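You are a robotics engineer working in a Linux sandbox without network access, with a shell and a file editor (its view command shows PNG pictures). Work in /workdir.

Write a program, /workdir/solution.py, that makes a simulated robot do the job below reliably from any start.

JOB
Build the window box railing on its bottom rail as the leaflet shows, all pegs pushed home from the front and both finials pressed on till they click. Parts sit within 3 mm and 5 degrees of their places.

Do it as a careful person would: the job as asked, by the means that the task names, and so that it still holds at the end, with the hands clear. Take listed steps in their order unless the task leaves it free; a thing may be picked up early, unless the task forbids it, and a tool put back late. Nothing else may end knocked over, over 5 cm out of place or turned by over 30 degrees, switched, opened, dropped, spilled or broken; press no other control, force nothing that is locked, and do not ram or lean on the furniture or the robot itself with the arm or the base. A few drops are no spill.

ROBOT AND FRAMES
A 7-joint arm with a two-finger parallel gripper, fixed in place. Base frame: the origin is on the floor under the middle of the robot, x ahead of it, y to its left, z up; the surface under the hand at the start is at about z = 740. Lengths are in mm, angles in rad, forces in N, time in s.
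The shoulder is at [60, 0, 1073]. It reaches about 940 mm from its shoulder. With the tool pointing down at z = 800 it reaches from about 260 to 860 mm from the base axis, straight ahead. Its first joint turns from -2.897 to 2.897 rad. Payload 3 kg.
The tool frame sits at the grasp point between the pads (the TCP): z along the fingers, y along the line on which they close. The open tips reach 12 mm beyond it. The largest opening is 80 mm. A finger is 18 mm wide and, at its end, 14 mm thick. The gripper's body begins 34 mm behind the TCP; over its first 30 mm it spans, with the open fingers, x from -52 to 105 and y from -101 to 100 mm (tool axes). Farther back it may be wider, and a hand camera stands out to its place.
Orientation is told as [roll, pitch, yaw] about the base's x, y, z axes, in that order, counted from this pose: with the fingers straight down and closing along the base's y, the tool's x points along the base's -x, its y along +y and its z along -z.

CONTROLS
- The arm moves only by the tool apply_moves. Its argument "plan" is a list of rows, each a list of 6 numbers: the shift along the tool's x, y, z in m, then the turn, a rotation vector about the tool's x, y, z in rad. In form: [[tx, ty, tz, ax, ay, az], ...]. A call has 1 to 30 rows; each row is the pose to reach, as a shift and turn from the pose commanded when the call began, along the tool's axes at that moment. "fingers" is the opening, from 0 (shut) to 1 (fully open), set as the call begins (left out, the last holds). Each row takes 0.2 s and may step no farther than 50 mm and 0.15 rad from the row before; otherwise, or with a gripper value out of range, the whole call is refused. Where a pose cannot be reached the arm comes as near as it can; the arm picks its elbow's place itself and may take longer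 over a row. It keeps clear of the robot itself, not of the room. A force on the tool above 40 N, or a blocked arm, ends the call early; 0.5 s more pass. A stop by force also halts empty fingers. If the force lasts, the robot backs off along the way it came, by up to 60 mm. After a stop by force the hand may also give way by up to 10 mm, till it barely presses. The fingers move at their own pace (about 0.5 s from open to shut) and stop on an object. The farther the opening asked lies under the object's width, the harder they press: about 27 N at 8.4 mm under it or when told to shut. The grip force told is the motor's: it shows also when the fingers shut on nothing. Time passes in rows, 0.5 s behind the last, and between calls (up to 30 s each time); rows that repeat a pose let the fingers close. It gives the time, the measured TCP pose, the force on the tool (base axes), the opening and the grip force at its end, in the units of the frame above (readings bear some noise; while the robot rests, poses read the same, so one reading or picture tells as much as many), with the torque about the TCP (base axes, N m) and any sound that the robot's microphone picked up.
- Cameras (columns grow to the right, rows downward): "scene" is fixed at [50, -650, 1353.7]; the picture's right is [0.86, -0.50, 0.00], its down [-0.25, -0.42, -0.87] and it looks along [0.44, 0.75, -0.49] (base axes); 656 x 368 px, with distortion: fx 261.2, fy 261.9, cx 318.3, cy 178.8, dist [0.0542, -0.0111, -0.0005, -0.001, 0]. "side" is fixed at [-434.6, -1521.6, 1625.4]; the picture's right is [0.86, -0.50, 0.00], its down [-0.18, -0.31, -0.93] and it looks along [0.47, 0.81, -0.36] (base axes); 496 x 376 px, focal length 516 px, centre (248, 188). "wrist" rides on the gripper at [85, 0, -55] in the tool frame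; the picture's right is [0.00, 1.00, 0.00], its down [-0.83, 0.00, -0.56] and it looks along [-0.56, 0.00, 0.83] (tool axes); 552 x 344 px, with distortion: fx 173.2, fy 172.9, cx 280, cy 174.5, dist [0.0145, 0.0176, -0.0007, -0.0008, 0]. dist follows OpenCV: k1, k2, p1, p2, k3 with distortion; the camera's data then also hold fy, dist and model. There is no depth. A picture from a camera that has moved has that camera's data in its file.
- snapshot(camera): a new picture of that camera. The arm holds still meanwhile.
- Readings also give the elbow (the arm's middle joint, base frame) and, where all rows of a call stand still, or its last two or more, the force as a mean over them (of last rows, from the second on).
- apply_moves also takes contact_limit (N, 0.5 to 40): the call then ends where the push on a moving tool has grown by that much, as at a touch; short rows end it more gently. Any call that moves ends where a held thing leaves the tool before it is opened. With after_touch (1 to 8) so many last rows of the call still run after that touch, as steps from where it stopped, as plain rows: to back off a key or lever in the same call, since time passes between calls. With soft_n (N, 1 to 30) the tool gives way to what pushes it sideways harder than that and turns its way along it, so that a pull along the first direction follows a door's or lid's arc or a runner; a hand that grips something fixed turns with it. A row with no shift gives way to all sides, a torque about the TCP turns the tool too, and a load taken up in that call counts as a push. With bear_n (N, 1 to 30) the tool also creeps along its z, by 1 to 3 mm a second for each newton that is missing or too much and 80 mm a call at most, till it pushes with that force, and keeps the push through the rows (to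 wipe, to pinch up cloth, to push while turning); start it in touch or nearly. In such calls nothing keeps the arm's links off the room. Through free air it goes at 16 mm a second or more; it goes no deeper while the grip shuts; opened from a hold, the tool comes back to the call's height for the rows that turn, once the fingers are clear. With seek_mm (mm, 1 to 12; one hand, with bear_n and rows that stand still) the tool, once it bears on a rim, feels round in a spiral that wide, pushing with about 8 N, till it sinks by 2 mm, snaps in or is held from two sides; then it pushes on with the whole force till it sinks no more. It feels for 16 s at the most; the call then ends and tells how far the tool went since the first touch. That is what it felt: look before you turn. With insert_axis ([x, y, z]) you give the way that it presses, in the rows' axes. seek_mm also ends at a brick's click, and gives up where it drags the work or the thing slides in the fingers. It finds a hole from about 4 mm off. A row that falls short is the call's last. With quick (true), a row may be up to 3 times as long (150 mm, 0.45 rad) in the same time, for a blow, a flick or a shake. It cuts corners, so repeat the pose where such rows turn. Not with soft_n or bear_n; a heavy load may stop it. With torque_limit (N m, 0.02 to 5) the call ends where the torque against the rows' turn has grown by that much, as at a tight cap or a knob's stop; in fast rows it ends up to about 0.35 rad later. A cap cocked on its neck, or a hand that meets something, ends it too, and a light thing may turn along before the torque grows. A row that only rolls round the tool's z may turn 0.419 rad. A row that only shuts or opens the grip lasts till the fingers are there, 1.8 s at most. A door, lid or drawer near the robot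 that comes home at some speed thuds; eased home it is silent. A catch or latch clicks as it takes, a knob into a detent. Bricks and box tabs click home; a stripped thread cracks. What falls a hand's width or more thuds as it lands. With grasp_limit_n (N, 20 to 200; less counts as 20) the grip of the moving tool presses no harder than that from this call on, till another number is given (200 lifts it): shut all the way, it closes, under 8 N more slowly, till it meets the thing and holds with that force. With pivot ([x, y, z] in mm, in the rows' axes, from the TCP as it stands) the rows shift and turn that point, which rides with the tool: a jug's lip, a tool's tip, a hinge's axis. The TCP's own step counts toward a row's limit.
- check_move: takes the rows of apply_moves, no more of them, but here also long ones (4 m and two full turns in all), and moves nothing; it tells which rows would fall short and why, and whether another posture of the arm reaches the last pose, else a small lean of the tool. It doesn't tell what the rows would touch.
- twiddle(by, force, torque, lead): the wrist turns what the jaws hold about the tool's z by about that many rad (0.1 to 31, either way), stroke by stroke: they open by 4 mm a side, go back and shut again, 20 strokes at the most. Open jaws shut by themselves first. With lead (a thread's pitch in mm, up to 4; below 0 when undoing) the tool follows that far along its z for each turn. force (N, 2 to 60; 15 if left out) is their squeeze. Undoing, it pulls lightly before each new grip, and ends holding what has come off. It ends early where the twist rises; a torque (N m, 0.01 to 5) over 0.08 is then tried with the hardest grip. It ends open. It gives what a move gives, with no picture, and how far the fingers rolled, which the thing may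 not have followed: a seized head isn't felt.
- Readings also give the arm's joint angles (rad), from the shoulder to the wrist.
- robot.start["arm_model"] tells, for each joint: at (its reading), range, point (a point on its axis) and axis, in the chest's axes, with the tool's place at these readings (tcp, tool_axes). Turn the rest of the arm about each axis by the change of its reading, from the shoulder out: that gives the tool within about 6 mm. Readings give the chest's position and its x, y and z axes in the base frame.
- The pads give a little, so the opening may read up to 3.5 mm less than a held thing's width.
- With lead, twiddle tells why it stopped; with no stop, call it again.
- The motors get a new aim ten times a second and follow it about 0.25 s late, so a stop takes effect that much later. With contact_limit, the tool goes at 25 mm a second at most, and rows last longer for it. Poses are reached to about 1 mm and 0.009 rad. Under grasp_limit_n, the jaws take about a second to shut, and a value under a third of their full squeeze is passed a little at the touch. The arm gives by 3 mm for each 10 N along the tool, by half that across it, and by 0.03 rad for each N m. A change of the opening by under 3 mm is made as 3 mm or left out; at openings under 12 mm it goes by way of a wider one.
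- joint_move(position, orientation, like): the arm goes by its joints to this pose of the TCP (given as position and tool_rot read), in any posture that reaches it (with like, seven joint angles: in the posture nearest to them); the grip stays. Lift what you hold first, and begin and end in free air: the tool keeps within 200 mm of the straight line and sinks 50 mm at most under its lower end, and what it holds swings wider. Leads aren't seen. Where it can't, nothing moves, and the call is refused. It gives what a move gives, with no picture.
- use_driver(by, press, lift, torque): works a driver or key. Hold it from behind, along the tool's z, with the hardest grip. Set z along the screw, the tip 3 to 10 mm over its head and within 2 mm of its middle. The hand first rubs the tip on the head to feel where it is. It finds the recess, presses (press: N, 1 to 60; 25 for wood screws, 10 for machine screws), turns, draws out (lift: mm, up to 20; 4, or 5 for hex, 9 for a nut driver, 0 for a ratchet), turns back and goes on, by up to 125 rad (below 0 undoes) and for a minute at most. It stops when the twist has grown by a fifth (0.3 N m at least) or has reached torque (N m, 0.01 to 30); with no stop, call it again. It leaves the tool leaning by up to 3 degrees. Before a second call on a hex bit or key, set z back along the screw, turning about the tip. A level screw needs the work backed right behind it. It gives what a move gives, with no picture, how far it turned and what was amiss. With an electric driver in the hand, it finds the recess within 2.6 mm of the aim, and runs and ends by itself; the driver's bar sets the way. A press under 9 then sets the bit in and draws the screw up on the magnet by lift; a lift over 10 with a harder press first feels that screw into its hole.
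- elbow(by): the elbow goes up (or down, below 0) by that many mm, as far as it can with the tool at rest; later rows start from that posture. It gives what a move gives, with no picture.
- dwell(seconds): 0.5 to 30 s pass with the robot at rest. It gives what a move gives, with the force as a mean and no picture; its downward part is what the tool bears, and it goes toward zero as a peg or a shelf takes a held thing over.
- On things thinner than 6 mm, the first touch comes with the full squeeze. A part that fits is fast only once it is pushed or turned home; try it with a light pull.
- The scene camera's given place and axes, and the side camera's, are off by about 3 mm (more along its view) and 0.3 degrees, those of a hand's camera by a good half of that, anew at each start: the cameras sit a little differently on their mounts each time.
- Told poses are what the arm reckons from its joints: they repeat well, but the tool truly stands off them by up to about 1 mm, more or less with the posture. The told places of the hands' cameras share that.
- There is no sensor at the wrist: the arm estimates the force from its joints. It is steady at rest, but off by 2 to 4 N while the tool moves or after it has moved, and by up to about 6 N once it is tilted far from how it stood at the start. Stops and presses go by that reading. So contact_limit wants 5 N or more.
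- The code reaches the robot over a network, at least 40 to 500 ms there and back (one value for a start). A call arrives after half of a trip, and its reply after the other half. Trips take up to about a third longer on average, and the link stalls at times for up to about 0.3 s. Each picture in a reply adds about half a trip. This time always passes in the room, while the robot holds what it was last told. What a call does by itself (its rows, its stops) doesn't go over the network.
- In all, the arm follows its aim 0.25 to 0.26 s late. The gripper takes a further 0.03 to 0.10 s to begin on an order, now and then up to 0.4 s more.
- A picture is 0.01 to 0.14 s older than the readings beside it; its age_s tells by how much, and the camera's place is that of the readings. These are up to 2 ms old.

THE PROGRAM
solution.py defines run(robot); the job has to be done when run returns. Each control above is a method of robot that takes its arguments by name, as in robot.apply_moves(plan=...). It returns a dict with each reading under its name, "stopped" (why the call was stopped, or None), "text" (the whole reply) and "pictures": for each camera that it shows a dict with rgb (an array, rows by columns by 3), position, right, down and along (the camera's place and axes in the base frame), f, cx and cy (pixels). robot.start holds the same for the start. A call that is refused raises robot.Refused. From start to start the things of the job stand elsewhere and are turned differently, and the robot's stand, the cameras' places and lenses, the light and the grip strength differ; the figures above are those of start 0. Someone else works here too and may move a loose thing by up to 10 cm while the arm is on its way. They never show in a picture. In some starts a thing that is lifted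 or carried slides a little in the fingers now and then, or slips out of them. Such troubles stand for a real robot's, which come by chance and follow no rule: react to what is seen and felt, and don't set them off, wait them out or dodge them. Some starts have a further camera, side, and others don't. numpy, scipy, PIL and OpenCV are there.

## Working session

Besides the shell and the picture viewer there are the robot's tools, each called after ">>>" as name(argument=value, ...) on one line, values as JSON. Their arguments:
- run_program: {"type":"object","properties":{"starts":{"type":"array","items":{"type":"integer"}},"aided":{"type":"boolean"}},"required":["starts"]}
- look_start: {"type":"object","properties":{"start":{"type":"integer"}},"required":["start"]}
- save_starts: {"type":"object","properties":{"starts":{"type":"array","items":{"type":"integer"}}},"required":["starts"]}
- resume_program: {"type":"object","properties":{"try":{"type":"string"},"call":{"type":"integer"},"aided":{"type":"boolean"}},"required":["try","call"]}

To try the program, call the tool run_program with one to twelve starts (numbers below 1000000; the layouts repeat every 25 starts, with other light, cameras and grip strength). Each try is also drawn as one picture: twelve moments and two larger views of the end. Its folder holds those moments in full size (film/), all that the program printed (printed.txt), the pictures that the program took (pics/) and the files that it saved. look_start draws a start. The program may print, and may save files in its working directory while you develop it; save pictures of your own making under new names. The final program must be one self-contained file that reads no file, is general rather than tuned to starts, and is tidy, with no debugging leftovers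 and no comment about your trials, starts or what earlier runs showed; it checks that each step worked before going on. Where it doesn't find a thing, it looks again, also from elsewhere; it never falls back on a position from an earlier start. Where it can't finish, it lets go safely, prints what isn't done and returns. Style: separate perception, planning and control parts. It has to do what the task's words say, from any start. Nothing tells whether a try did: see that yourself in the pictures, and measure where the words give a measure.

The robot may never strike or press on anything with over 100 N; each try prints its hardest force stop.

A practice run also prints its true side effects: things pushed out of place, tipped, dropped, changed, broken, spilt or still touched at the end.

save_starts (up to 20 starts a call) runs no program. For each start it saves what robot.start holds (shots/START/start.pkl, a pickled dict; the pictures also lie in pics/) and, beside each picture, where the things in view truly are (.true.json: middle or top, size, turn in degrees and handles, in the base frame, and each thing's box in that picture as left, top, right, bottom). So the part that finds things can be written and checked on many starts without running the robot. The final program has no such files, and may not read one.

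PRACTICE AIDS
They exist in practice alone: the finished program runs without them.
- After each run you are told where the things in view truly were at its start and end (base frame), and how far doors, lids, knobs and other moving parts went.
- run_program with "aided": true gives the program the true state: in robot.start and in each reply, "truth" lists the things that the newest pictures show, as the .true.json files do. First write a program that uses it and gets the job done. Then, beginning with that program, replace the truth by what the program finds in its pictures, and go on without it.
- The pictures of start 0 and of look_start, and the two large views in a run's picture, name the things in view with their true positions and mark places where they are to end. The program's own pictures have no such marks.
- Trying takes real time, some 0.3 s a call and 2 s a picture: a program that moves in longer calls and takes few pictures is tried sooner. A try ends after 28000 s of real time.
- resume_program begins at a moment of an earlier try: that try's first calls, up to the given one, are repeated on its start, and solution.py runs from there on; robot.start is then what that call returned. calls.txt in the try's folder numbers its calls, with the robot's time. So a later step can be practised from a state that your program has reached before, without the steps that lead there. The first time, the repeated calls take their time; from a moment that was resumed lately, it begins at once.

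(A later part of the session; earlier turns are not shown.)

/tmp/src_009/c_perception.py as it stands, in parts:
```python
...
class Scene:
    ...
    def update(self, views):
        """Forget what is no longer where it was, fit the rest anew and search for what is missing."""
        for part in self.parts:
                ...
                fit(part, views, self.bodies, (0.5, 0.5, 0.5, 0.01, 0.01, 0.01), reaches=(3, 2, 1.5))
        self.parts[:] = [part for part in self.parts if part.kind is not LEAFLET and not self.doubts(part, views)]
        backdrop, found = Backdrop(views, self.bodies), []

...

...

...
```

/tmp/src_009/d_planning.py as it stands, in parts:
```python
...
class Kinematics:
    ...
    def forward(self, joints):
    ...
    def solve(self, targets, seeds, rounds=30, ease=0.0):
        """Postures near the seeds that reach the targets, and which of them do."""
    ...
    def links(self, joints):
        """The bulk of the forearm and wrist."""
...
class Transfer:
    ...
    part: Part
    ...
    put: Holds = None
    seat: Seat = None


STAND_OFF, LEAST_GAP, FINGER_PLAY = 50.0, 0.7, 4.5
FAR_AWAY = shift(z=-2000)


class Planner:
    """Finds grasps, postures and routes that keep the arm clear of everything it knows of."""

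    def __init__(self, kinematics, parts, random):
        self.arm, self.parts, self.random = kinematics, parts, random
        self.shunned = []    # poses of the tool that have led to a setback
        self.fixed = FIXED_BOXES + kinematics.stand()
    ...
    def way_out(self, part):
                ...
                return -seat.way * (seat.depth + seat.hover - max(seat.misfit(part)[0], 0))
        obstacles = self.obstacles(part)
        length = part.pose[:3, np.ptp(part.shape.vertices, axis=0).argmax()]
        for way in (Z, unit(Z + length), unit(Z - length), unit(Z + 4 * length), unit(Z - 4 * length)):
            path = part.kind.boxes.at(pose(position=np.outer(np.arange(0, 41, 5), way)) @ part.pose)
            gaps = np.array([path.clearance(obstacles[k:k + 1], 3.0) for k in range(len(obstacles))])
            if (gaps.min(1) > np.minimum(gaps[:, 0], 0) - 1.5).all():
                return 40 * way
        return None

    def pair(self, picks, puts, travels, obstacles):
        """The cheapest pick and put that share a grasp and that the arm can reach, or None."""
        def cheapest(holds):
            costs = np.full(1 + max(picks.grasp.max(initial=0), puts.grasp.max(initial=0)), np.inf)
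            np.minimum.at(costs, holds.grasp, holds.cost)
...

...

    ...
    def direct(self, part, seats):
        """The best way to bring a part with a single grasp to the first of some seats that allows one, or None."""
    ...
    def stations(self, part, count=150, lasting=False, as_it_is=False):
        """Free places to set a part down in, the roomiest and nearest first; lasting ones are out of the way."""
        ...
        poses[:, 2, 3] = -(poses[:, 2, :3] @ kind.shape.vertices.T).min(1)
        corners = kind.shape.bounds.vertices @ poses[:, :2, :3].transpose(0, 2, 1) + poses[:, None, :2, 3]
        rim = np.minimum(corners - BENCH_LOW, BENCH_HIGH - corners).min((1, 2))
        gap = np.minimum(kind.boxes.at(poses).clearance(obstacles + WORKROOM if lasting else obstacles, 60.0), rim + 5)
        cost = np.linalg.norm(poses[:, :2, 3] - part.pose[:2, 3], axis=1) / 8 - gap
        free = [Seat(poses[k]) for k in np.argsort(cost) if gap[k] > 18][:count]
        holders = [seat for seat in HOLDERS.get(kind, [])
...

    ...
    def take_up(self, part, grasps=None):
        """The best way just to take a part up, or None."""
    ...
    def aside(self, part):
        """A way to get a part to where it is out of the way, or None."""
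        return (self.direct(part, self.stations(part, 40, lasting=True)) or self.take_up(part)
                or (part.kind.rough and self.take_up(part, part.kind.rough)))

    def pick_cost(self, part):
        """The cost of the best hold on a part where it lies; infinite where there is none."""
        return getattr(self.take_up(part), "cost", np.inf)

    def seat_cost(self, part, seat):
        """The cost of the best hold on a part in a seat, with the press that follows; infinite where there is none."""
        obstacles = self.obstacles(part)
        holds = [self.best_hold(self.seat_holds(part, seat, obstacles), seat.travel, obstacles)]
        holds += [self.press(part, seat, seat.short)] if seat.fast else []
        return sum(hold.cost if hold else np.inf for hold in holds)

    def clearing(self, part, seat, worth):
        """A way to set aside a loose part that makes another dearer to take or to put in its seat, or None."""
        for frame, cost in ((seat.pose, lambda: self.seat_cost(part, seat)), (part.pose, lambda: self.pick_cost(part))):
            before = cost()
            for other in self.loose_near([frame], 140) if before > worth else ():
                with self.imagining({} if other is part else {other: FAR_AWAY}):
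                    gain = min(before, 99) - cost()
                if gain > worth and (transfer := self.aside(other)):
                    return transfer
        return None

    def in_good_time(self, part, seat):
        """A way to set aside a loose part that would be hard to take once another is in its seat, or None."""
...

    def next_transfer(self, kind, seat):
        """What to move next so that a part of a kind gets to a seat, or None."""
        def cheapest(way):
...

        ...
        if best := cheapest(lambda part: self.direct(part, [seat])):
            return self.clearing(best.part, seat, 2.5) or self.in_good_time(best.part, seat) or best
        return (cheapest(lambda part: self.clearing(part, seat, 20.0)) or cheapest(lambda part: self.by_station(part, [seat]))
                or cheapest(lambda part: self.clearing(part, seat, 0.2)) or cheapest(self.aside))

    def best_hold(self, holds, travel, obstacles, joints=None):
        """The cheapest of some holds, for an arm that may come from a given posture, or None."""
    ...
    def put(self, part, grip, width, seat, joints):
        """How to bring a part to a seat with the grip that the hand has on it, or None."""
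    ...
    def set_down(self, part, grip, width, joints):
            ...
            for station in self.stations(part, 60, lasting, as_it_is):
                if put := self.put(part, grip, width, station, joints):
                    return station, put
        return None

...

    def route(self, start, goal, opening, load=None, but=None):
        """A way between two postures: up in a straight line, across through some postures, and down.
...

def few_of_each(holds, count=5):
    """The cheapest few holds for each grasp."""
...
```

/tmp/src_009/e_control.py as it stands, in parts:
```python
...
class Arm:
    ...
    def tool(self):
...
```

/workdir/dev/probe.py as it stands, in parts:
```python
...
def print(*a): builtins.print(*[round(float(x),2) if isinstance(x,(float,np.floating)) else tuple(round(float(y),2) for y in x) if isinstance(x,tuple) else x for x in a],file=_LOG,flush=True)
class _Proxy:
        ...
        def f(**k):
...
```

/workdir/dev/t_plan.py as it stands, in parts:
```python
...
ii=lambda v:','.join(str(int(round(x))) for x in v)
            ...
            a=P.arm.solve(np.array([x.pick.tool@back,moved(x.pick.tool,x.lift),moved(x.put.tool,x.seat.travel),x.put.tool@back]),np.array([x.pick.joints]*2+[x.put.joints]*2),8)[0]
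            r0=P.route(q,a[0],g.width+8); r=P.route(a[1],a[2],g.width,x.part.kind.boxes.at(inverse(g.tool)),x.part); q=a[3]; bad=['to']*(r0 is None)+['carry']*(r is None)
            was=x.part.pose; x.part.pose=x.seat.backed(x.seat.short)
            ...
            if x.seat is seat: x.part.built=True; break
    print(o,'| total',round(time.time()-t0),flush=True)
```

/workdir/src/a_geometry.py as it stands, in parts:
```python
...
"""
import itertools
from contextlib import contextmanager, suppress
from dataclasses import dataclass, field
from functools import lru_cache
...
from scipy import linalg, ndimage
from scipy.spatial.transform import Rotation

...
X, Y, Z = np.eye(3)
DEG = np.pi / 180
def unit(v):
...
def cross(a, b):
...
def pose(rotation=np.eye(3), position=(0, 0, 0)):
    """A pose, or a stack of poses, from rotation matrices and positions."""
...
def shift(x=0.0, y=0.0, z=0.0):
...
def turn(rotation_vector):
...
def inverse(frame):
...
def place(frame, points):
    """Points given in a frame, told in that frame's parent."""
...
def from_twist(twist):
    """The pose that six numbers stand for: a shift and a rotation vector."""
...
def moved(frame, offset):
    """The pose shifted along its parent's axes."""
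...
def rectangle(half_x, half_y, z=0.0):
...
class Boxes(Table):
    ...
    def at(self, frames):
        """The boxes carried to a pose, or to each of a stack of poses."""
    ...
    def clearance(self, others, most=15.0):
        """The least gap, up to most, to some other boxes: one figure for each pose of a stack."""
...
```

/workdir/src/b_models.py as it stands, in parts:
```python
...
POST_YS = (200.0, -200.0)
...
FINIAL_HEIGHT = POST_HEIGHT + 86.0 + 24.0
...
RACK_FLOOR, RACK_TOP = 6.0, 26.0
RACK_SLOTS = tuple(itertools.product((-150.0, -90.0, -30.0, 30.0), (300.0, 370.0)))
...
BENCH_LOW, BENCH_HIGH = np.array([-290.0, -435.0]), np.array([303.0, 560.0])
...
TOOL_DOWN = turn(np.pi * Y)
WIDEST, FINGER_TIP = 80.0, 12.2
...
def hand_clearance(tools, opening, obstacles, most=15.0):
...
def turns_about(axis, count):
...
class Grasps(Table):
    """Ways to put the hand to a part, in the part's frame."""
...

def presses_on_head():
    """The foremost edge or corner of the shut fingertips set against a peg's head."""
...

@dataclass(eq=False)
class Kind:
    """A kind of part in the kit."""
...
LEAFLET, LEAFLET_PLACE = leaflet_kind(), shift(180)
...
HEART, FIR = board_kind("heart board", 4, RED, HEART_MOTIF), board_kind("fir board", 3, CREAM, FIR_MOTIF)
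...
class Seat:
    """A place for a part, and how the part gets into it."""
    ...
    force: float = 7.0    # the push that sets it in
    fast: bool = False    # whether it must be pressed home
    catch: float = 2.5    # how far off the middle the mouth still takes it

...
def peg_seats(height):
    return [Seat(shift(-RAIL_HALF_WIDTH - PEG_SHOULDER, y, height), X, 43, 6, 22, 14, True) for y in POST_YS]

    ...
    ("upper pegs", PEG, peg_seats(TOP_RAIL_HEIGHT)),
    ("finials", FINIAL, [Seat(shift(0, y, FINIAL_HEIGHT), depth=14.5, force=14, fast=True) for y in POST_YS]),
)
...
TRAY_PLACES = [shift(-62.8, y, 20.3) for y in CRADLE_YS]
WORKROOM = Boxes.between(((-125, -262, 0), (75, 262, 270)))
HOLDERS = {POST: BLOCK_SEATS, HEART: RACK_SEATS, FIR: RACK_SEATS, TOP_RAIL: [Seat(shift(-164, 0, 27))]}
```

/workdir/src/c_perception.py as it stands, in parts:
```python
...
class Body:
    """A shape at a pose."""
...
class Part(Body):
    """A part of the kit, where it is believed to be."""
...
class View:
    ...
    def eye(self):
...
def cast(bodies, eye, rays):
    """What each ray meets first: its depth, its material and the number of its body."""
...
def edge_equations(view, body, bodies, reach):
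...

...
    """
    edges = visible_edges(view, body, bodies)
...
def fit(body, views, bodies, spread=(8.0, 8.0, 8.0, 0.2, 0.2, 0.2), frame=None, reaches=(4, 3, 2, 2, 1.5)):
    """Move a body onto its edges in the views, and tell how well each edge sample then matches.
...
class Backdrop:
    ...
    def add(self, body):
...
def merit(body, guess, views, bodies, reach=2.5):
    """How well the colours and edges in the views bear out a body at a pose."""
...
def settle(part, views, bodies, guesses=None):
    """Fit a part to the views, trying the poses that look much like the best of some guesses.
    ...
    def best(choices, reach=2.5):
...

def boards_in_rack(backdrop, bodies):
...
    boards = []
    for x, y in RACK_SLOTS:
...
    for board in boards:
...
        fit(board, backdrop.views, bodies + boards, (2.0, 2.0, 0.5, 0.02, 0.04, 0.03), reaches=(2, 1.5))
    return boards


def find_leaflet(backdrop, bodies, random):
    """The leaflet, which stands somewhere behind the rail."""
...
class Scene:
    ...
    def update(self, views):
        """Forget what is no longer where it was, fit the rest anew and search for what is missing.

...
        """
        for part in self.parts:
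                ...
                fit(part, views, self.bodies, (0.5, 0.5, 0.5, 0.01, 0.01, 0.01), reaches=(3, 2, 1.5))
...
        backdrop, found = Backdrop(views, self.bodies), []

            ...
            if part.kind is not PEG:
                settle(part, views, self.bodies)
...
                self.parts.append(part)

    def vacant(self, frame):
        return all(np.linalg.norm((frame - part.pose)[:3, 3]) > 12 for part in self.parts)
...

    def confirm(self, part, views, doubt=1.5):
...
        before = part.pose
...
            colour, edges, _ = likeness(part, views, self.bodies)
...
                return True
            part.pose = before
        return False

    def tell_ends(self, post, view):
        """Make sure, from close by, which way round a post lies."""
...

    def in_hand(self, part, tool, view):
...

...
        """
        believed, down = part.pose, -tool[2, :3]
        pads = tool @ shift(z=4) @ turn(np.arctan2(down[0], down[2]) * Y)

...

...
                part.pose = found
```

```bash
cd /workdir && python - <<'EOF'
import re
p='src/c_perception.py'; s=open(p).read()
# in-hand
i=s.index('    def in_hand(self')
s=s[:i]+'''    def in_hand(self, part, tool, view):
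        """See whether a held part has sunk or turned between the pads.

        One view along the pads tells little, so the part keeps its pose unless another is clearly better.
        """
        believed, down = part.pose, -tool[2, :3]
        pads = tool @ shift(z=4) @ turn(np.arctan2(down[0], down[2]) * Y)

        def fitted(guess, play):
            trial = Body(part.shape, guess)
            fit(trial, [view], others, (0.4, 0.6, play, 0.005, play / 70, 0.005), pads, (3, 2, 1.5))
            colour, edges, _ = likeness(trial, [view], others)
            return edges + min(colour, 0.6), trial.pose

        others = [body for body in self.bodies if body is not part]
        usual, _ = fitted(believed, 0.4)
        if usual < 1.25 and part.kind not in (HEART, FIR):
            twists = np.mgrid[0:1, 0:1, 0:13:4, 0:1, -0.48:0.5:0.04, 0:1].reshape(6, -1).T
            guesses = sorted(pads @ from_twist(twists) @ inverse(pads) @ believed,
                             key=lambda guess: -merit(part, guess, [view], self.bodies, 4))
            score, found = max((fitted(guess, 1.5) for guess in guesses[:4]), key=lambda result: result[0])
            if score > max(usual + 0.2, 1.2):
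                part.pose = found


'''
old=s[s.index('def boards_in_rack'):s.index('def find_leaflet')]
s=s.replace(old,'''def boards_in_rack(backdrop, bodies):
    """The boards that stand or lean in the rack, told by the colours of their tops."""
    top = np.mgrid[0:1, -16:17:4, 62:75:4].reshape(3, -1).T
    leans = turn(np.outer(np.arange(-4, 5, 2), DEG * Y)) @ shift(z=78)
    boards = []
    for x, y in RACK_SLOTS:
        guesses = shift(x, y, RACK_FLOOR) @ leans
        gains = [backdrop.score(guesses, top, kind.shape.solids[0].material) for kind in (HEART, FIR)]
        if np.max(gains) > 0.6:
            kind = (HEART, FIR)[np.max(gains, 1).argmax()]
            boards.append(Part(kind.shape, guesses[np.max(gains, 0).argmax()], kind))
    for board in boards:
        guesses = shift(*board.pose[:3, 3]) @ shift(*board.pose[:3, 2] * -78) @ leans
        board.pose = max(guesses, key=lambda guess: merit(board, guess, backdrop.views, bodies + boards))
        fit(board, backdrop.views, bodies + boards, (2.0, 2.0, 0.5, 0.02, 0.04, 0.03), reaches=(2, 1.5))
    return boards


''')
old=s[s.index('    def confirm(self'):s.index('    def tell_ends')]
s=s.replace(old,'''    def confirm(self, part, views, doubt=1.5):
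        """Fit a part to views from close by, then with a wider reach; False where they do not bear it out."""
        before = part.pose
        for spread, reaches, enough in ((doubt, (5, 4, 3, 2, 1.5), 1.05), (4 * doubt, (12, 9, 7, 5, 4, 3, 2, 1.5), 1.35)):
            fit(part, views, self.bodies, np.repeat([spread, spread / 50], 3), reaches=reaches)
            colour, edges, _ = likeness(part, views, self.bodies)
            if colour > 0.2 and edges > 0.45 and colour + edges > enough:
                return True
            part.pose = before
        return False

''')
s=s.replace('''        self.parts[:] = [part for part in self.parts if part.kind is not LEAFLET and not self.doubts(part, views)]
''','''        doubted = [part for part in self.parts if part.kind is LEAFLET or self.doubts(part, views)]
        self.parts[:] = [part for part in self.parts if part not in doubted]
''')
s=s.replace('''                settle(part, views, self.bodies)

    def vacant''','''                settle(part, views, self.bodies)
        for part in doubted:
            if part.built and self.missing(part.kind) and self.vacant(part.pose):
                self.parts.append(part)

    def vacant''')
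s=s.replace('''        """Forget what is no longer where it was, fit the rest anew and search for what is missing."""''','''        """Forget what is no longer where it was, fit the rest anew and search for what is missing.

        A part that was built in is given up only if it turns up elsewhere.
        """''')
s=s.replace('''    A seventh unknown is how many pixels its outline looks swollen. Also gives the share of its edge samples that already lie on an edge of the picture.
''','''    A seventh unknown is how many pixels its outline looks swollen. Also tells how well each edge
    sample already lies on an edge of the picture.
''')
open(p,'w').write(s)
EOF
cat dev/t_hand.py | head -40; cat dev/lib.py; cat dev/t_survey.py
```

```text
from held import *
import re,time,collections
def dataset(runs):
    out=[]
    for run in runs:
        L={int(m.group(1)):l for l in open(f'/workdir/runs/{run}/log.txt') if (m:=re.match(r'  # (\d+)',l))}
        prev=None; k=0
        for r in rows(run):
            new=not prev or any('fingers' in L.get(k,'') for k in range(prev[0],r[0]))
            if new:
                d=pickle.load(open(f'/workdir/runs/{run}/s{r[0]:04d}.pkl','rb')); T=S.inverse(d['frame'])@toolpose(d['reading'])
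                grip=S.inverse(T)@[x for x in d['parts'] if x[3]][0][1]; first=r; good=np.linalg.norm(r[2]-r[3])<2.8; k=0
                t0=r[4]
            if any('passed' in L.get(j,'') for j in range(first[0],r[0])) or np.linalg.norm(r[2]-first[2])>2.2: good=False
            k+=1
            if good and k<=3: out.append((run,r[0],r[1],grip,k))
            prev=r
    return out
TIP={'post':[0,0,-100],'peg':[30,0,0],'heart board':[0,0,-78],'fir board':[0,0,-78],'top rail':[0,200,0],'finial':[0,0,-24]}
def get():
    runs=sorted(os.path.basename(x) for x in glob.glob('/workdir/runs/0[0-9][0-9]_start*') if int(os.path.basename(x)[:3])>=9 and os.path.exists(x+'/log.txt'))
    f='/workdir/dev/hand.pkl'; old=pickle.load(open(f,'rb')) if os.path.exists(f) else ([],[])
    new=[r for r in runs if r not in old[0]]
    if new: old=(runs,old[1]+dataset(new)); pickle.dump(old,open(f,'wb'))
    return old[1]
if __name__=='__main__':
    res=collections.defaultdict(list); rng=np.random.default_rng(0); amp=float(sys.argv[1]); only=sys.argv[2] if len(sys.argv)>2 else ''; t0=time.time()
    for run,n,name,grip,k in get():
        if only not in name: continue
        d,v,T,parts,held=load(run,n); sc=S.Scene(np.random.default_rng(1)); sc.parts=parts
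        g=T[2,:3]*[1,0,1]; tw=np.r_[g*rng.uniform(0,8)*rng.integers(2),0,rng.uniform(-.2,.2)*rng.integers(2),0]*amp
        if name=='top rail': tw[4]*=.3
        held.pose=T@S.shift(z=4)@S.from_twist(tw)@S.shift(z=-4)@grip; e0=S.place(S.inverse(T)@held.pose,TIP[name])-S.place(grip,TIP[name])
        ok=sc.in_hand(held,T,v)
        e=(S.inverse(T)@held.pose)[:3]@np.r_[TIP[name],1]-S.place(grip,TIP[name]); e=S.inverse(grip)[:3,:3]@e; e0=S.inverse(grip)[:3,:3]@e0
        side=np.linalg.norm(e[1:] if name=='peg' else e[:2]); ang=S.apart(T@grip,held.pose)[1]*(name!='finial')
        res[name[-5:]].append((side,abs(e[0 if name=='peg' else 2]),ang))
        if side>1.8 or abs(e).max()>3.5 or ok is False: print(run,n,name,k,'from',e0.round(1),'err',e.round(1),round(ang,3),ok,np.round(S.likeness(held,[v],sc.bodies),2))
    for name,r in res.items(): print(name,len(r),'side,along,angle median',np.median(r,0),'p90',np.percentile(r,90,axis=0),'max',np.max(r,0))
    print(time.time()-t0)
import glob,pickle,sys,types,numpy as np,cv2
sys.path.insert(0,'/workdir/dev')
from mont import mont
S=types.ModuleType('S'); sys.modules['S']=S
for f in sorted(glob.glob('/workdir/src/*.py')): exec(compile(open(f).read(),f,'exec'),S.__dict__)
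np.set_printoptions(precision=2,suppress=True,linewidth=170)
def toolpose(r): return S.pose(S.Rotation.from_euler('xyz',r['tool_rot']).as_matrix()@np.diag([-1.,1,-1]),r['position'])
def overlay(view,bodies,s=3,only=None,crop=None):
    im=cv2.resize(view.rgb[:,:,::-1].astype(np.uint8),None,fx=s,fy=s,interpolation=cv2.INTER_CUBIC)
    for b in (only or bodies):
        e=S.visible_edges(view,b,bodies)
        for p,k in zip(e['pixels'],e['kind']): cv2.circle(im,tuple(np.int32(np.round((p+.5)*s-.5))),1,[(255,255,0),(255,0,255),(0,255,255)][k],-1)
    if crop is not None:
        c=np.int32((view.project(np.array(crop[0],float))[0]+.5)*s); w,h=crop[1:]
        im=cv2.getRectSubPix(im,(w,h),(float(np.clip(c[0],0,im.shape[1]-1)),float(np.clip(c[1],0,im.shape[0]-1))))
    return im[::-1,::-1].copy() if view.hand else im
def hand(r):
    T=toolpose(r); w=r['gripper_width']; return [S.Body(S.HAND_BODY,T),S.Body(S.FINGER,T@S.shift(y=w/2)),S.Body(S.FINGER,T@S.HALF_TURN@S.shift(y=w/2))]
from lib import *
from S import *
from lay import layout
import time
def load(s):
    L=pickle.load(open(f'/workdir/runs/004_start{s}/log.pkl','rb'))
    c=np.median([colour_cast(L[i]['pictures']['wrist']['rgb']) for i in range(1,8)],0)
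    return L,[View(L[i]['pictures']['wrist'],hand(L[i]['last']),c) for i in range(1,8)]
if __name__=='__main__':
  for s in map(int,sys.argv[1:]):
    T,B,yaw=layout(s); t=time.time(); L,V=load(s); rnd=np.random.default_rng(s)
    G=B@from_twist([12,25,0,0,0,.02])
    for v in V: v.reframe(G)
    (P,*_),sc=Backdrop(V,[]).best_poses(np.eye(4)[None],*bench_pattern(rnd,600,12),np.array([60,60,0,0,0,.12]),rnd); G=G@P
    for v in V: v.reframe(P)
    b,m,q=calibrate(V,FIXED); G=G@b
    sc=Scene(rnd); o=''; bl=sc.believable
    def B2(p,v,strictly=False):
        global o
        r=bl(p,v,strictly); l=likeness(p,v,sc.bodies); g=support(p,v,sc.bodies)
        if (not r and not strictly) or (r and g<1.3*l[2]): o+=f' [{int(r)} {p.kind.name[:4]} {p.pose[:3,3].round()} {l[0]:.2f} {l[1]:.2f} {l[2]} g{g:.0f}]'
        return r
    sc.believable=B2; sc.update(V)
    for p in sc.parts:
        if p.kind is LEAFLET: continue
        C=np.array([place(inverse(B),t['centre']) for t in T if t['name']=={'post':'railing post'}.get(p.kind.name,p.kind.name)]); d=np.linalg.norm(C-p.pose[:3,3],axis=1).min(); l=likeness(p,V,sc.bodies)
        if d>2.2 or l[0]<.65 or l[1]<.6: o+=f' {p.kind.name[:4]} d{d:.1f} {l[0]:.2f} {l[1]:.2f};'
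    print(s,to_twist(inverse(B)@G)[:3],round(q,2),round(time.time()-t),'missing',[k.name for k in KINDS if sc.missing(k)],o,flush=True)
    pickle.dump((G,[(p.kind.name,p.pose) for p in sc.parts]),open(f'/workdir/dev/lay{s}.pkl','wb'))
```

```bash
cd /workdir && python - <<'EOF'
p='src/a_geometry.py'; s=open(p).read()
s=s.replace('import itertools\n','import itertools\nfrom collections import Counter\n')
s=s.replace('from scipy.spatial.transform','from scipy.sparse.csgraph import dijkstra\nfrom scipy.spatial.transform')
open(p,'w').write(s)

p='src/b_models.py'; s=open(p).read()
old=s[s.index('def presses_on_head'):s.index('@dataclass(eq=False)\nclass Kind')]
s=s.replace(old,'''def touching(tools, point, way):
    """Tool poses shifted till the edge or corner of the shut fingertips that is foremost along a way is at a point."""
    corners = rectangle(9, 14, FINGER_TIP) @ tools[:, :3, :3].transpose(0, 2, 1)
    ahead = (corners @ way)[..., None]
    foremost = ahead > ahead.max(1, keepdims=True) - 0.5
    return pose(tools[:, :3, :3], point - (corners * foremost).sum(1) / foremost.sum(1))


def presses_on_head():
    """The shut fingertips set at a slant against a peg's head."""
    tilts = np.arange(10, 51, 10) * DEG
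    tools = (turn(np.outer(-tilts, Y))[:, None] @ turns_about(Z, 16) @ TOOL_DOWN).reshape(-1, 4, 4)
    costs = np.repeat(abs(tilts - 0.5), 16) + 1.2 * abs(tools[:, 0, 1])
    return Grasps(touching(tools, (-30, 0, -1.5), X), np.zeros(len(tools)), costs)


def touches_from_above(point):
    """An edge of the shut fingertips set on a point, from all sides."""
    tilts = turn(np.outer(np.arange(5, 66, 15), DEG * Y))
    tools = (turns_about(Z, 16)[:, None, None] @ tilts[:, None] @ turns_about(Z, 4) @ TOOL_DOWN).reshape(-1, 4, 4)
    return Grasps(touching(tools, point, -Z), np.zeros(len(tools)), np.zeros(len(tools)))


''')
s=s.replace('''WORKROOM = Boxes''','''OPEN_BENCH = np.array([[-220.0, -300.0], [-95.0, 215.0]])   # where a part that falls is easiest to get again
WORKROOM = Boxes''')
s=s.replace('''    fast: bool = False    # whether it must be pressed home
''','''    presses: tuple = ()   # the ever harder pushes that it needs after that
    clicks: bool = False  # whether it is home only with a click
''')
s=s.replace('X, 43, 6, 22, 14, True)','X, 43, 6, 22, 14, (18, 30))')
s=s.replace('''[Seat(shift(0, y, FINIAL_HEIGHT), depth=14.5, force=14, fast=True) for y in POST_YS]),''','''[Seat(shift(0, y, FINIAL_HEIGHT), depth=14.5, force=14, presses=(18, 28, 38, 40), clicks=True)
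                         for y in POST_YS]),''')
open(p,'w').write(s)

p='src/d_planning.py'; s=open(p).read()
s=s.replace('if seat.fast else []','if seat.presses else []')
s=s.replace('''    seat: Seat = None


''','''    seat: Seat = None


@dataclass
class Drag:
    """A part that cannot be grasped where it lies, and how the shut fingertips draw it out."""
    part: Part
    stroke: np.ndarray
    cost: float
    touch: Holds


''',1)
s=s.replace('''FAR_AWAY = shift(z=-2000)
''','''FAR_AWAY = shift(z=-2000)
ROOMY, TIGHT = 22.0, 4.0    # the gap that a route should keep, and the least that it must
''')
# way_out: shared helper
old=s[s.index('        obstacles = self.obstacles(part)\n        length = part.pose'):s.index('    def pair(self')]
s=s.replace(old,'''        length = part.pose[:3, np.ptp(part.shape.vertices, axis=0).argmax()]
        lifts = 40 * unit([Z, Z + length, Z - length, Z + 4 * length, Z - 4 * length])
        return next((lift for lift in lifts if self.shifts_freely(part, lift)), None)

    def shifts_freely(self, part, offset):
        """Whether a part can be shifted without being pushed into anything."""
        obstacles = self.obstacles(part)
        path = part.kind.boxes.at(pose(position=np.outer(np.linspace(0, 1, 13), offset)) @ part.pose)
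        gaps = np.array([path.clearance(obstacles[k:k + 1], 3.0) for k in range(len(obstacles))])
        return (gaps.min(1) > np.minimum(gaps[:, 0], 0) - 1.5).all()

''')
s=s.replace('''        return (self.direct(part, self.stations(part, 40, lasting=True)) or self.take_up(part)
                or (part.kind.rough and self.take_up(part, part.kind.rough)))
''','''        return (self.direct(part, self.stations(part, 40, lasting=True)) or self.take_up(part)
                or (part.kind.rough and self.take_up(part, part.kind.rough)) or self.drag(part))

    def drag(self, part):
        """A way to draw a part over the bench to where it has more room, or None."""
        obstacles = self.obstacles(part)
        strokes = np.concatenate([length * turns_about(Z, 24)[:, :3, 0] for length in (25, 50, 80)])
        ends = pose(position=strokes) @ part.pose
        gains = self.room(part, ends, obstacles[1:]) - self.room(part, part.pose[None], obstacles[1:])
        lengthwise = abs(unit(strokes) @ part.pose[:3, np.ptp(part.shape.vertices, axis=0).argmax()])
        spots = top_spots(part)
        for k in np.argsort(-gains - 12 * lengthwise):
            for spot in spots if gains[k] > 3 and self.shifts_freely(part, strokes[k]) else ():
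                holds = self.holds(touches_from_above(spot), np.eye(4)[None], np.eye(4), strokes[k], obstacles, least=2.0)
                holds = holds[hand_clearance(moved(holds.tool, strokes[k] + 25 * Z), 0.0, obstacles) > 2]
                if touch := self.best_hold(holds, strokes[k], obstacles):
                    return Drag(part, strokes[k], touch.cost + 10, touch)
        return None

    def room(self, part, poses, obstacles):
        """How much room a part would have at some poses, from obstacles and from the bench's edge."""
        corners = part.shape.bounds.vertices @ poses[:, :2, :3].transpose(0, 2, 1) + poses[:, None, :2, 3]
        rim = np.minimum(corners - BENCH_LOW, BENCH_HIGH - corners).min((1, 2))
        return np.minimum(part.kind.boxes.at(poses).clearance(obstacles, 60.0), rim + 5)
''')
old=s[s.index('        corners = kind.shape.bounds.vertices @ poses'):s.index('        cost = np.linalg.norm(poses[:, :2, 3] - part.pose')]
s=s.replace(old,'''        gap = self.room(part, poses, obstacles + WORKROOM if lasting else obstacles)
''')
s=s.replace('free = [Seat(poses[k]) for','free = [Seat(poses[k], hover=35.0) for')
s=s.replace('''    def next_transfer(self, kind, seat):
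        """What to move next so that a part of a kind gets to a seat, or None."""''','''    def next_move(self, kind, seat, with_foresight=True):
        """What to move next so that a part of a kind gets to a seat: a Transfer, a Drag or None."""''')
s=s.replace('''            return self.clearing(best.part, seat, 2.5) or self.in_good_time(best.part, seat) or best
''','''            return with_foresight and (self.clearing(best.part, seat, 2.5) or self.in_good_time(best.part, seat)) or best
''')
s=s.replace('''                if put := self.put(part, grip, width, station, joints):
                    return station, put''','''                if not station.depth and (put := self.put(part, grip, width, station, joints)):
                    return station, put''')
old=s[s.index('    def route(self'):s.index('def few_of_each')]
s=s.replace(old,'''    def route(self, start, goal, opening, held=None, grip=None, stride=0.8):
        """A way between two postures: straight out, by the joints through some postures, and straight in.

        Gives those postures, none farther than stride from the one before, or None. The empty hand
        keeps well above the bench; a part is carried low, and over the open bench if it can be.
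        """
        obstacles = self.obstacles(held)

        def gaps(frames, most):
            gap = hand_clearance(frames, opening, obstacles, most)
            return np.minimum(gap, held.kind.boxes.at(frames @ grip).clearance(obstacles, most)) if held else gap

        def tightness(postures):
            gap = gaps(self.arm.forward(postures), ROOMY) * (self.arm.links(postures).clearance(obstacles) > 8)
            return np.where(gap > TIGHT, 6 * ((ROOMY - gap) / (ROOMY - TIGHT)) ** 2, np.inf)

        def risk(spots):
            off = np.linalg.norm(spots[:, :2] - np.clip(spots[:, :2], *OPEN_BENCH), axis=1)
            return 1 + (spots[:, 2] / 100 + off / 50 if held else np.maximum(220 - spots[:, 2], 0) / 50)

        def further_costs(first, second):
            paths = np.linspace(nodes[first - 1], nodes[second - 1], 16, axis=1)
            return tightness(paths.reshape(-1, 7)).reshape(len(paths), -1).max(1)

        groups = self.exits(start, gaps), self.waypoints(start, goal), self.exits(goal, gaps)
        nodes, group = np.concatenate(groups), np.repeat(range(3), [len(postures) for postures in groups])
        spots, tight = self.arm.forward(nodes)[:, :3, 3], tightness(nodes)
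        risks, turns = risk(spots), abs(nodes[:, None] - nodes).max(2)
        costs = np.full((len(nodes) + 2,) * 2, np.inf)
        lengths = np.linalg.norm(spots[:, None] - spots, axis=2) / 500 + turns / 3 + 0.15
        costs[1:-1, 1:-1] = np.where(turns < stride, lengths * np.add.outer(risks, risks) / 2
                                     + np.add.outer(tight, tight) / 4, np.inf)
        for end, own in ((0, group == 0), (-1, group == 2)):
            straight = np.linalg.norm(spots - spots[own.argmax()], axis=1) / 500 + 0.01
            costs[end, 1:-1] = costs[1:-1, end] = np.where(own, straight * risks, np.inf)
        way = cheapest_way(costs, further_costs)
        return None if way is None else nodes[way - 1]

    def exits(self, joints, gaps):
        """A posture, and those on the straight ways up from it as far as each is free."""
        tool, found = self.arm.forward(joints), [joints]
        for way in unit([Z, 2 * Z - tool[:3, 2], Z - tool[:3, 2], Z - X, Z + X, 0.3 * Z - tool[:3, 2]]):
            frames = pose(position=np.outer(np.arange(0, 400, 8.0), way)) @ tool
            postures, solved = self.arm.solve(frames, joints, 14)
            gap = gaps(frames, 3.0)
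            free = np.cumprod(solved & (self.arm.room(postures) > 0.05) & (gap > min(gap[0], 2.0) - 0.7))
            found += list(postures[3:free.sum():4 if way[2] == 1 else 6])
        return np.array(found)

    def waypoints(self, start, goal, count=260):
        """Postures scattered round the way between two, some with the tool more upright."""
        share = self.random.uniform(-0.08, 1.08, (count, 1)).clip(0, 1)
        postures, ends = start + share * (goal - start), self.arm.forward([start, goal])[:, :3, 3]
        frames = self.arm.forward(postures)
        righting = cross(frames[:, :3, 2], -Z) * self.random.uniform(-1, 1, (count, 1)).clip(0)
        spots = ends[0] + share * (ends[1] - ends[0]) + self.random.normal((-40, 0, 0), (70, 35, 0), (count, 3))
        spots[:, 2] = self.random.triangular(60, ends[:, 2].mean().clip(100, 400), 480, count)
        postures, solved = self.arm.solve(pose((turn(righting) @ frames)[:, :3, :3], spots), postures, 12)
        return postures[solved & (self.arm.room(postures) > 0.06)]


def cheapest_way(costs, further_costs):
    """The nodes on the cheapest way from the first to the last in a graph, without those two, or None.

    The edges between the inner nodes have further costs, which are worked out only where they matter.
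    """
    unknown = np.pad(np.ones(np.subtract(costs.shape, 2), bool), 1)
    for _ in range(40):
        (out, back), before = dijkstra(costs, indices=[0, len(costs) - 1], return_predecessors=True)
        through = np.where(unknown, out[:, None] + costs + back, np.inf).ravel()
        if through.min() > out[-1] + 1e-6 or np.isinf(out[-1]):
            break
        first, second = np.unravel_index(np.argsort(through)[:min(60, np.isfinite(through).sum())], costs.shape)
        costs[first, second] = costs[second, first] = costs[first, second] + further_costs(first, second)
        unknown[first, second] = unknown[second, first] = False
    out, before = dijkstra(np.where(unknown, np.inf, costs), indices=0, return_predecessors=True)
    way = [before[-1]]
    while way[0] > 0:
        way.insert(0, before[way[0]])
    return np.array(way[1:]) if np.isfinite(out[-1]) else None


def top_spots(part):
    """Points on top of a part that a fingertip could bear on, the highest and most central first."""
    length = part.shape.bounds.vertices.max(0) * np.eye(3)[np.ptp(part.shape.vertices, axis=0).argmax()]
    middles = place(part.pose, np.outer([0, -0.35, 0.35, -0.7, 0.7], length))
    spots = np.array([middle + (300 - cast([part], middle + 300 * Z, -Z[None])[0][0]) * Z for middle in middles])
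    return spots[spots[:, 2] > spots[:, 2].max() - 2.5]


''')
open(p,'w').write(s)

p='dev/t_plan.py'; s=open(p).read()
s=s.replace('next_transfer','next_move').replace('seat.fast','seat.presses')
s=s.replace("r0=P.route(q,a[0],g.width+8); r=P.route(a[1],a[2],g.width,x.part.kind.boxes.at(inverse(g.tool)),x.part);","t1=time.time(); r0=P.route(q,a[0],g.width+8); r=P.route(a[1],a[2],g.width,x.part,inverse(g.tool)); RT.append((time.time()-t1,len(r0) if r0 is not None else 0,len(r) if r is not None else 0)); V and r is not None and print(x.part.kind.name,ii(P.arm.forward(a[1])[:3,3]),'|',[ii(f[:3,3]) for f in P.arm.forward(r)],'|',ii(P.arm.forward(a[2])[:3,3]),round(RT[-1][0],1),len(r0));")
s=s.replace("if __name__","RT=[]; V=os.environ.get('V')\nif __name__")
s=s.replace("print(o,'| total',round(time.time()-t0),flush=True)","print(o,'| total',round(time.time()-t0),'route mean/max',np.mean(RT,0),np.max(RT,0),flush=True); RT=[]")
open(p,'w').write(s)
EOF
cd dev && (V=1 python t_plan.py 1 &  python t_survey.py 0 2 4 > /tmp/ts.txt; wait; cat /tmp/ts.txt)
```

```text
post -140,-97,105 | ['-140,-97,161', '-103,16,213', '-17,200,221'] | 0,200,205 0.6 3
post 177,-331,64 | ['126,-331,115', '6,-269,136', '-85,-248,188', '-80,-267,218', '-78,-200,198'] | -7,-200,189 0.6 5
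peg -86,-279,68 | ['-137,-279,119', '-152,-111,103', '-109,49,79', '-96,169,117'] | -82,196,52 0.5 8
peg -91,-392,68 | ['-91,-392,68', '-121,-291,92', '-103,-201,69'] | -86,-201,52 0.4 4
heart board -150,300,184 | ['-150,300,208', '-136,140,208', '-51,-153,271'] | 0,-153,220 0.5 3
heart board -90,370,184 | ['-73,370,201', '-65,240,213', '-51,-51,271'] | 0,-51,220 0.7 3
heart board -30,370,184 | ['-47,370,201', '-62,344,187', '-82,169,227', '-17,51,237'] | 0,51,220 0.9 2
heart board 30,300,183 | ['30,300,207', '51,153,271'] | 0,153,220 0.4 6
fir board -90,300,184 | ['-107,300,201', '-95,60,243', '-51,-102,271'] | 0,-102,220 0.4 5
fir board -150,370,184 | ['-167,370,201', '-140,216,216', '-51,0,271'] | 0,0,220 0.4 2
fir board -30,300,184 | ['-81,300,235', '-51,102,271'] | 0,102,220 0.5 2
top rail -156,0,67 | ['-154,0,187', '-17,0,276'] | 0,0,259 0.6 2
peg -84,-314,69 | ['-101,-314,86', '-178,53,107', '-96,200,225'] | -80,200,208 0.8 3
peg -84,-353,64 | ['-84,-351,88', '-96,-283,178', '-96,-200,220'] | -80,-200,203 0.4 7
finial -191,-357,71 | ['-191,-357,71', '-146,-173,102', '-161,134,142', '-51,200,326'] | 0,200,275 0.5 6
finial -225,-233,71 | ['-215,-217,141', '-51,-200,326'] | 0,-200,275 0.5 3
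== 1
  post -115,-95,52 > 0,200,130 c0.9 tilt 4,59 2s 
  post 176,-318,17 > 0,-200,130 c2.4 tilt 10,99 4s  | total 50 route mean/max [0.55 4.   3.06] [0.92 8.   5.  ]
0 [ 2.51 -1.73  0.04] 0.75 31 missing [] 
2 [-0.52 -0.56 -1.17] 0.79 33 missing [] 
4 [ 0.21 -1.37  0.56] 0.71 27 missing [] 
```

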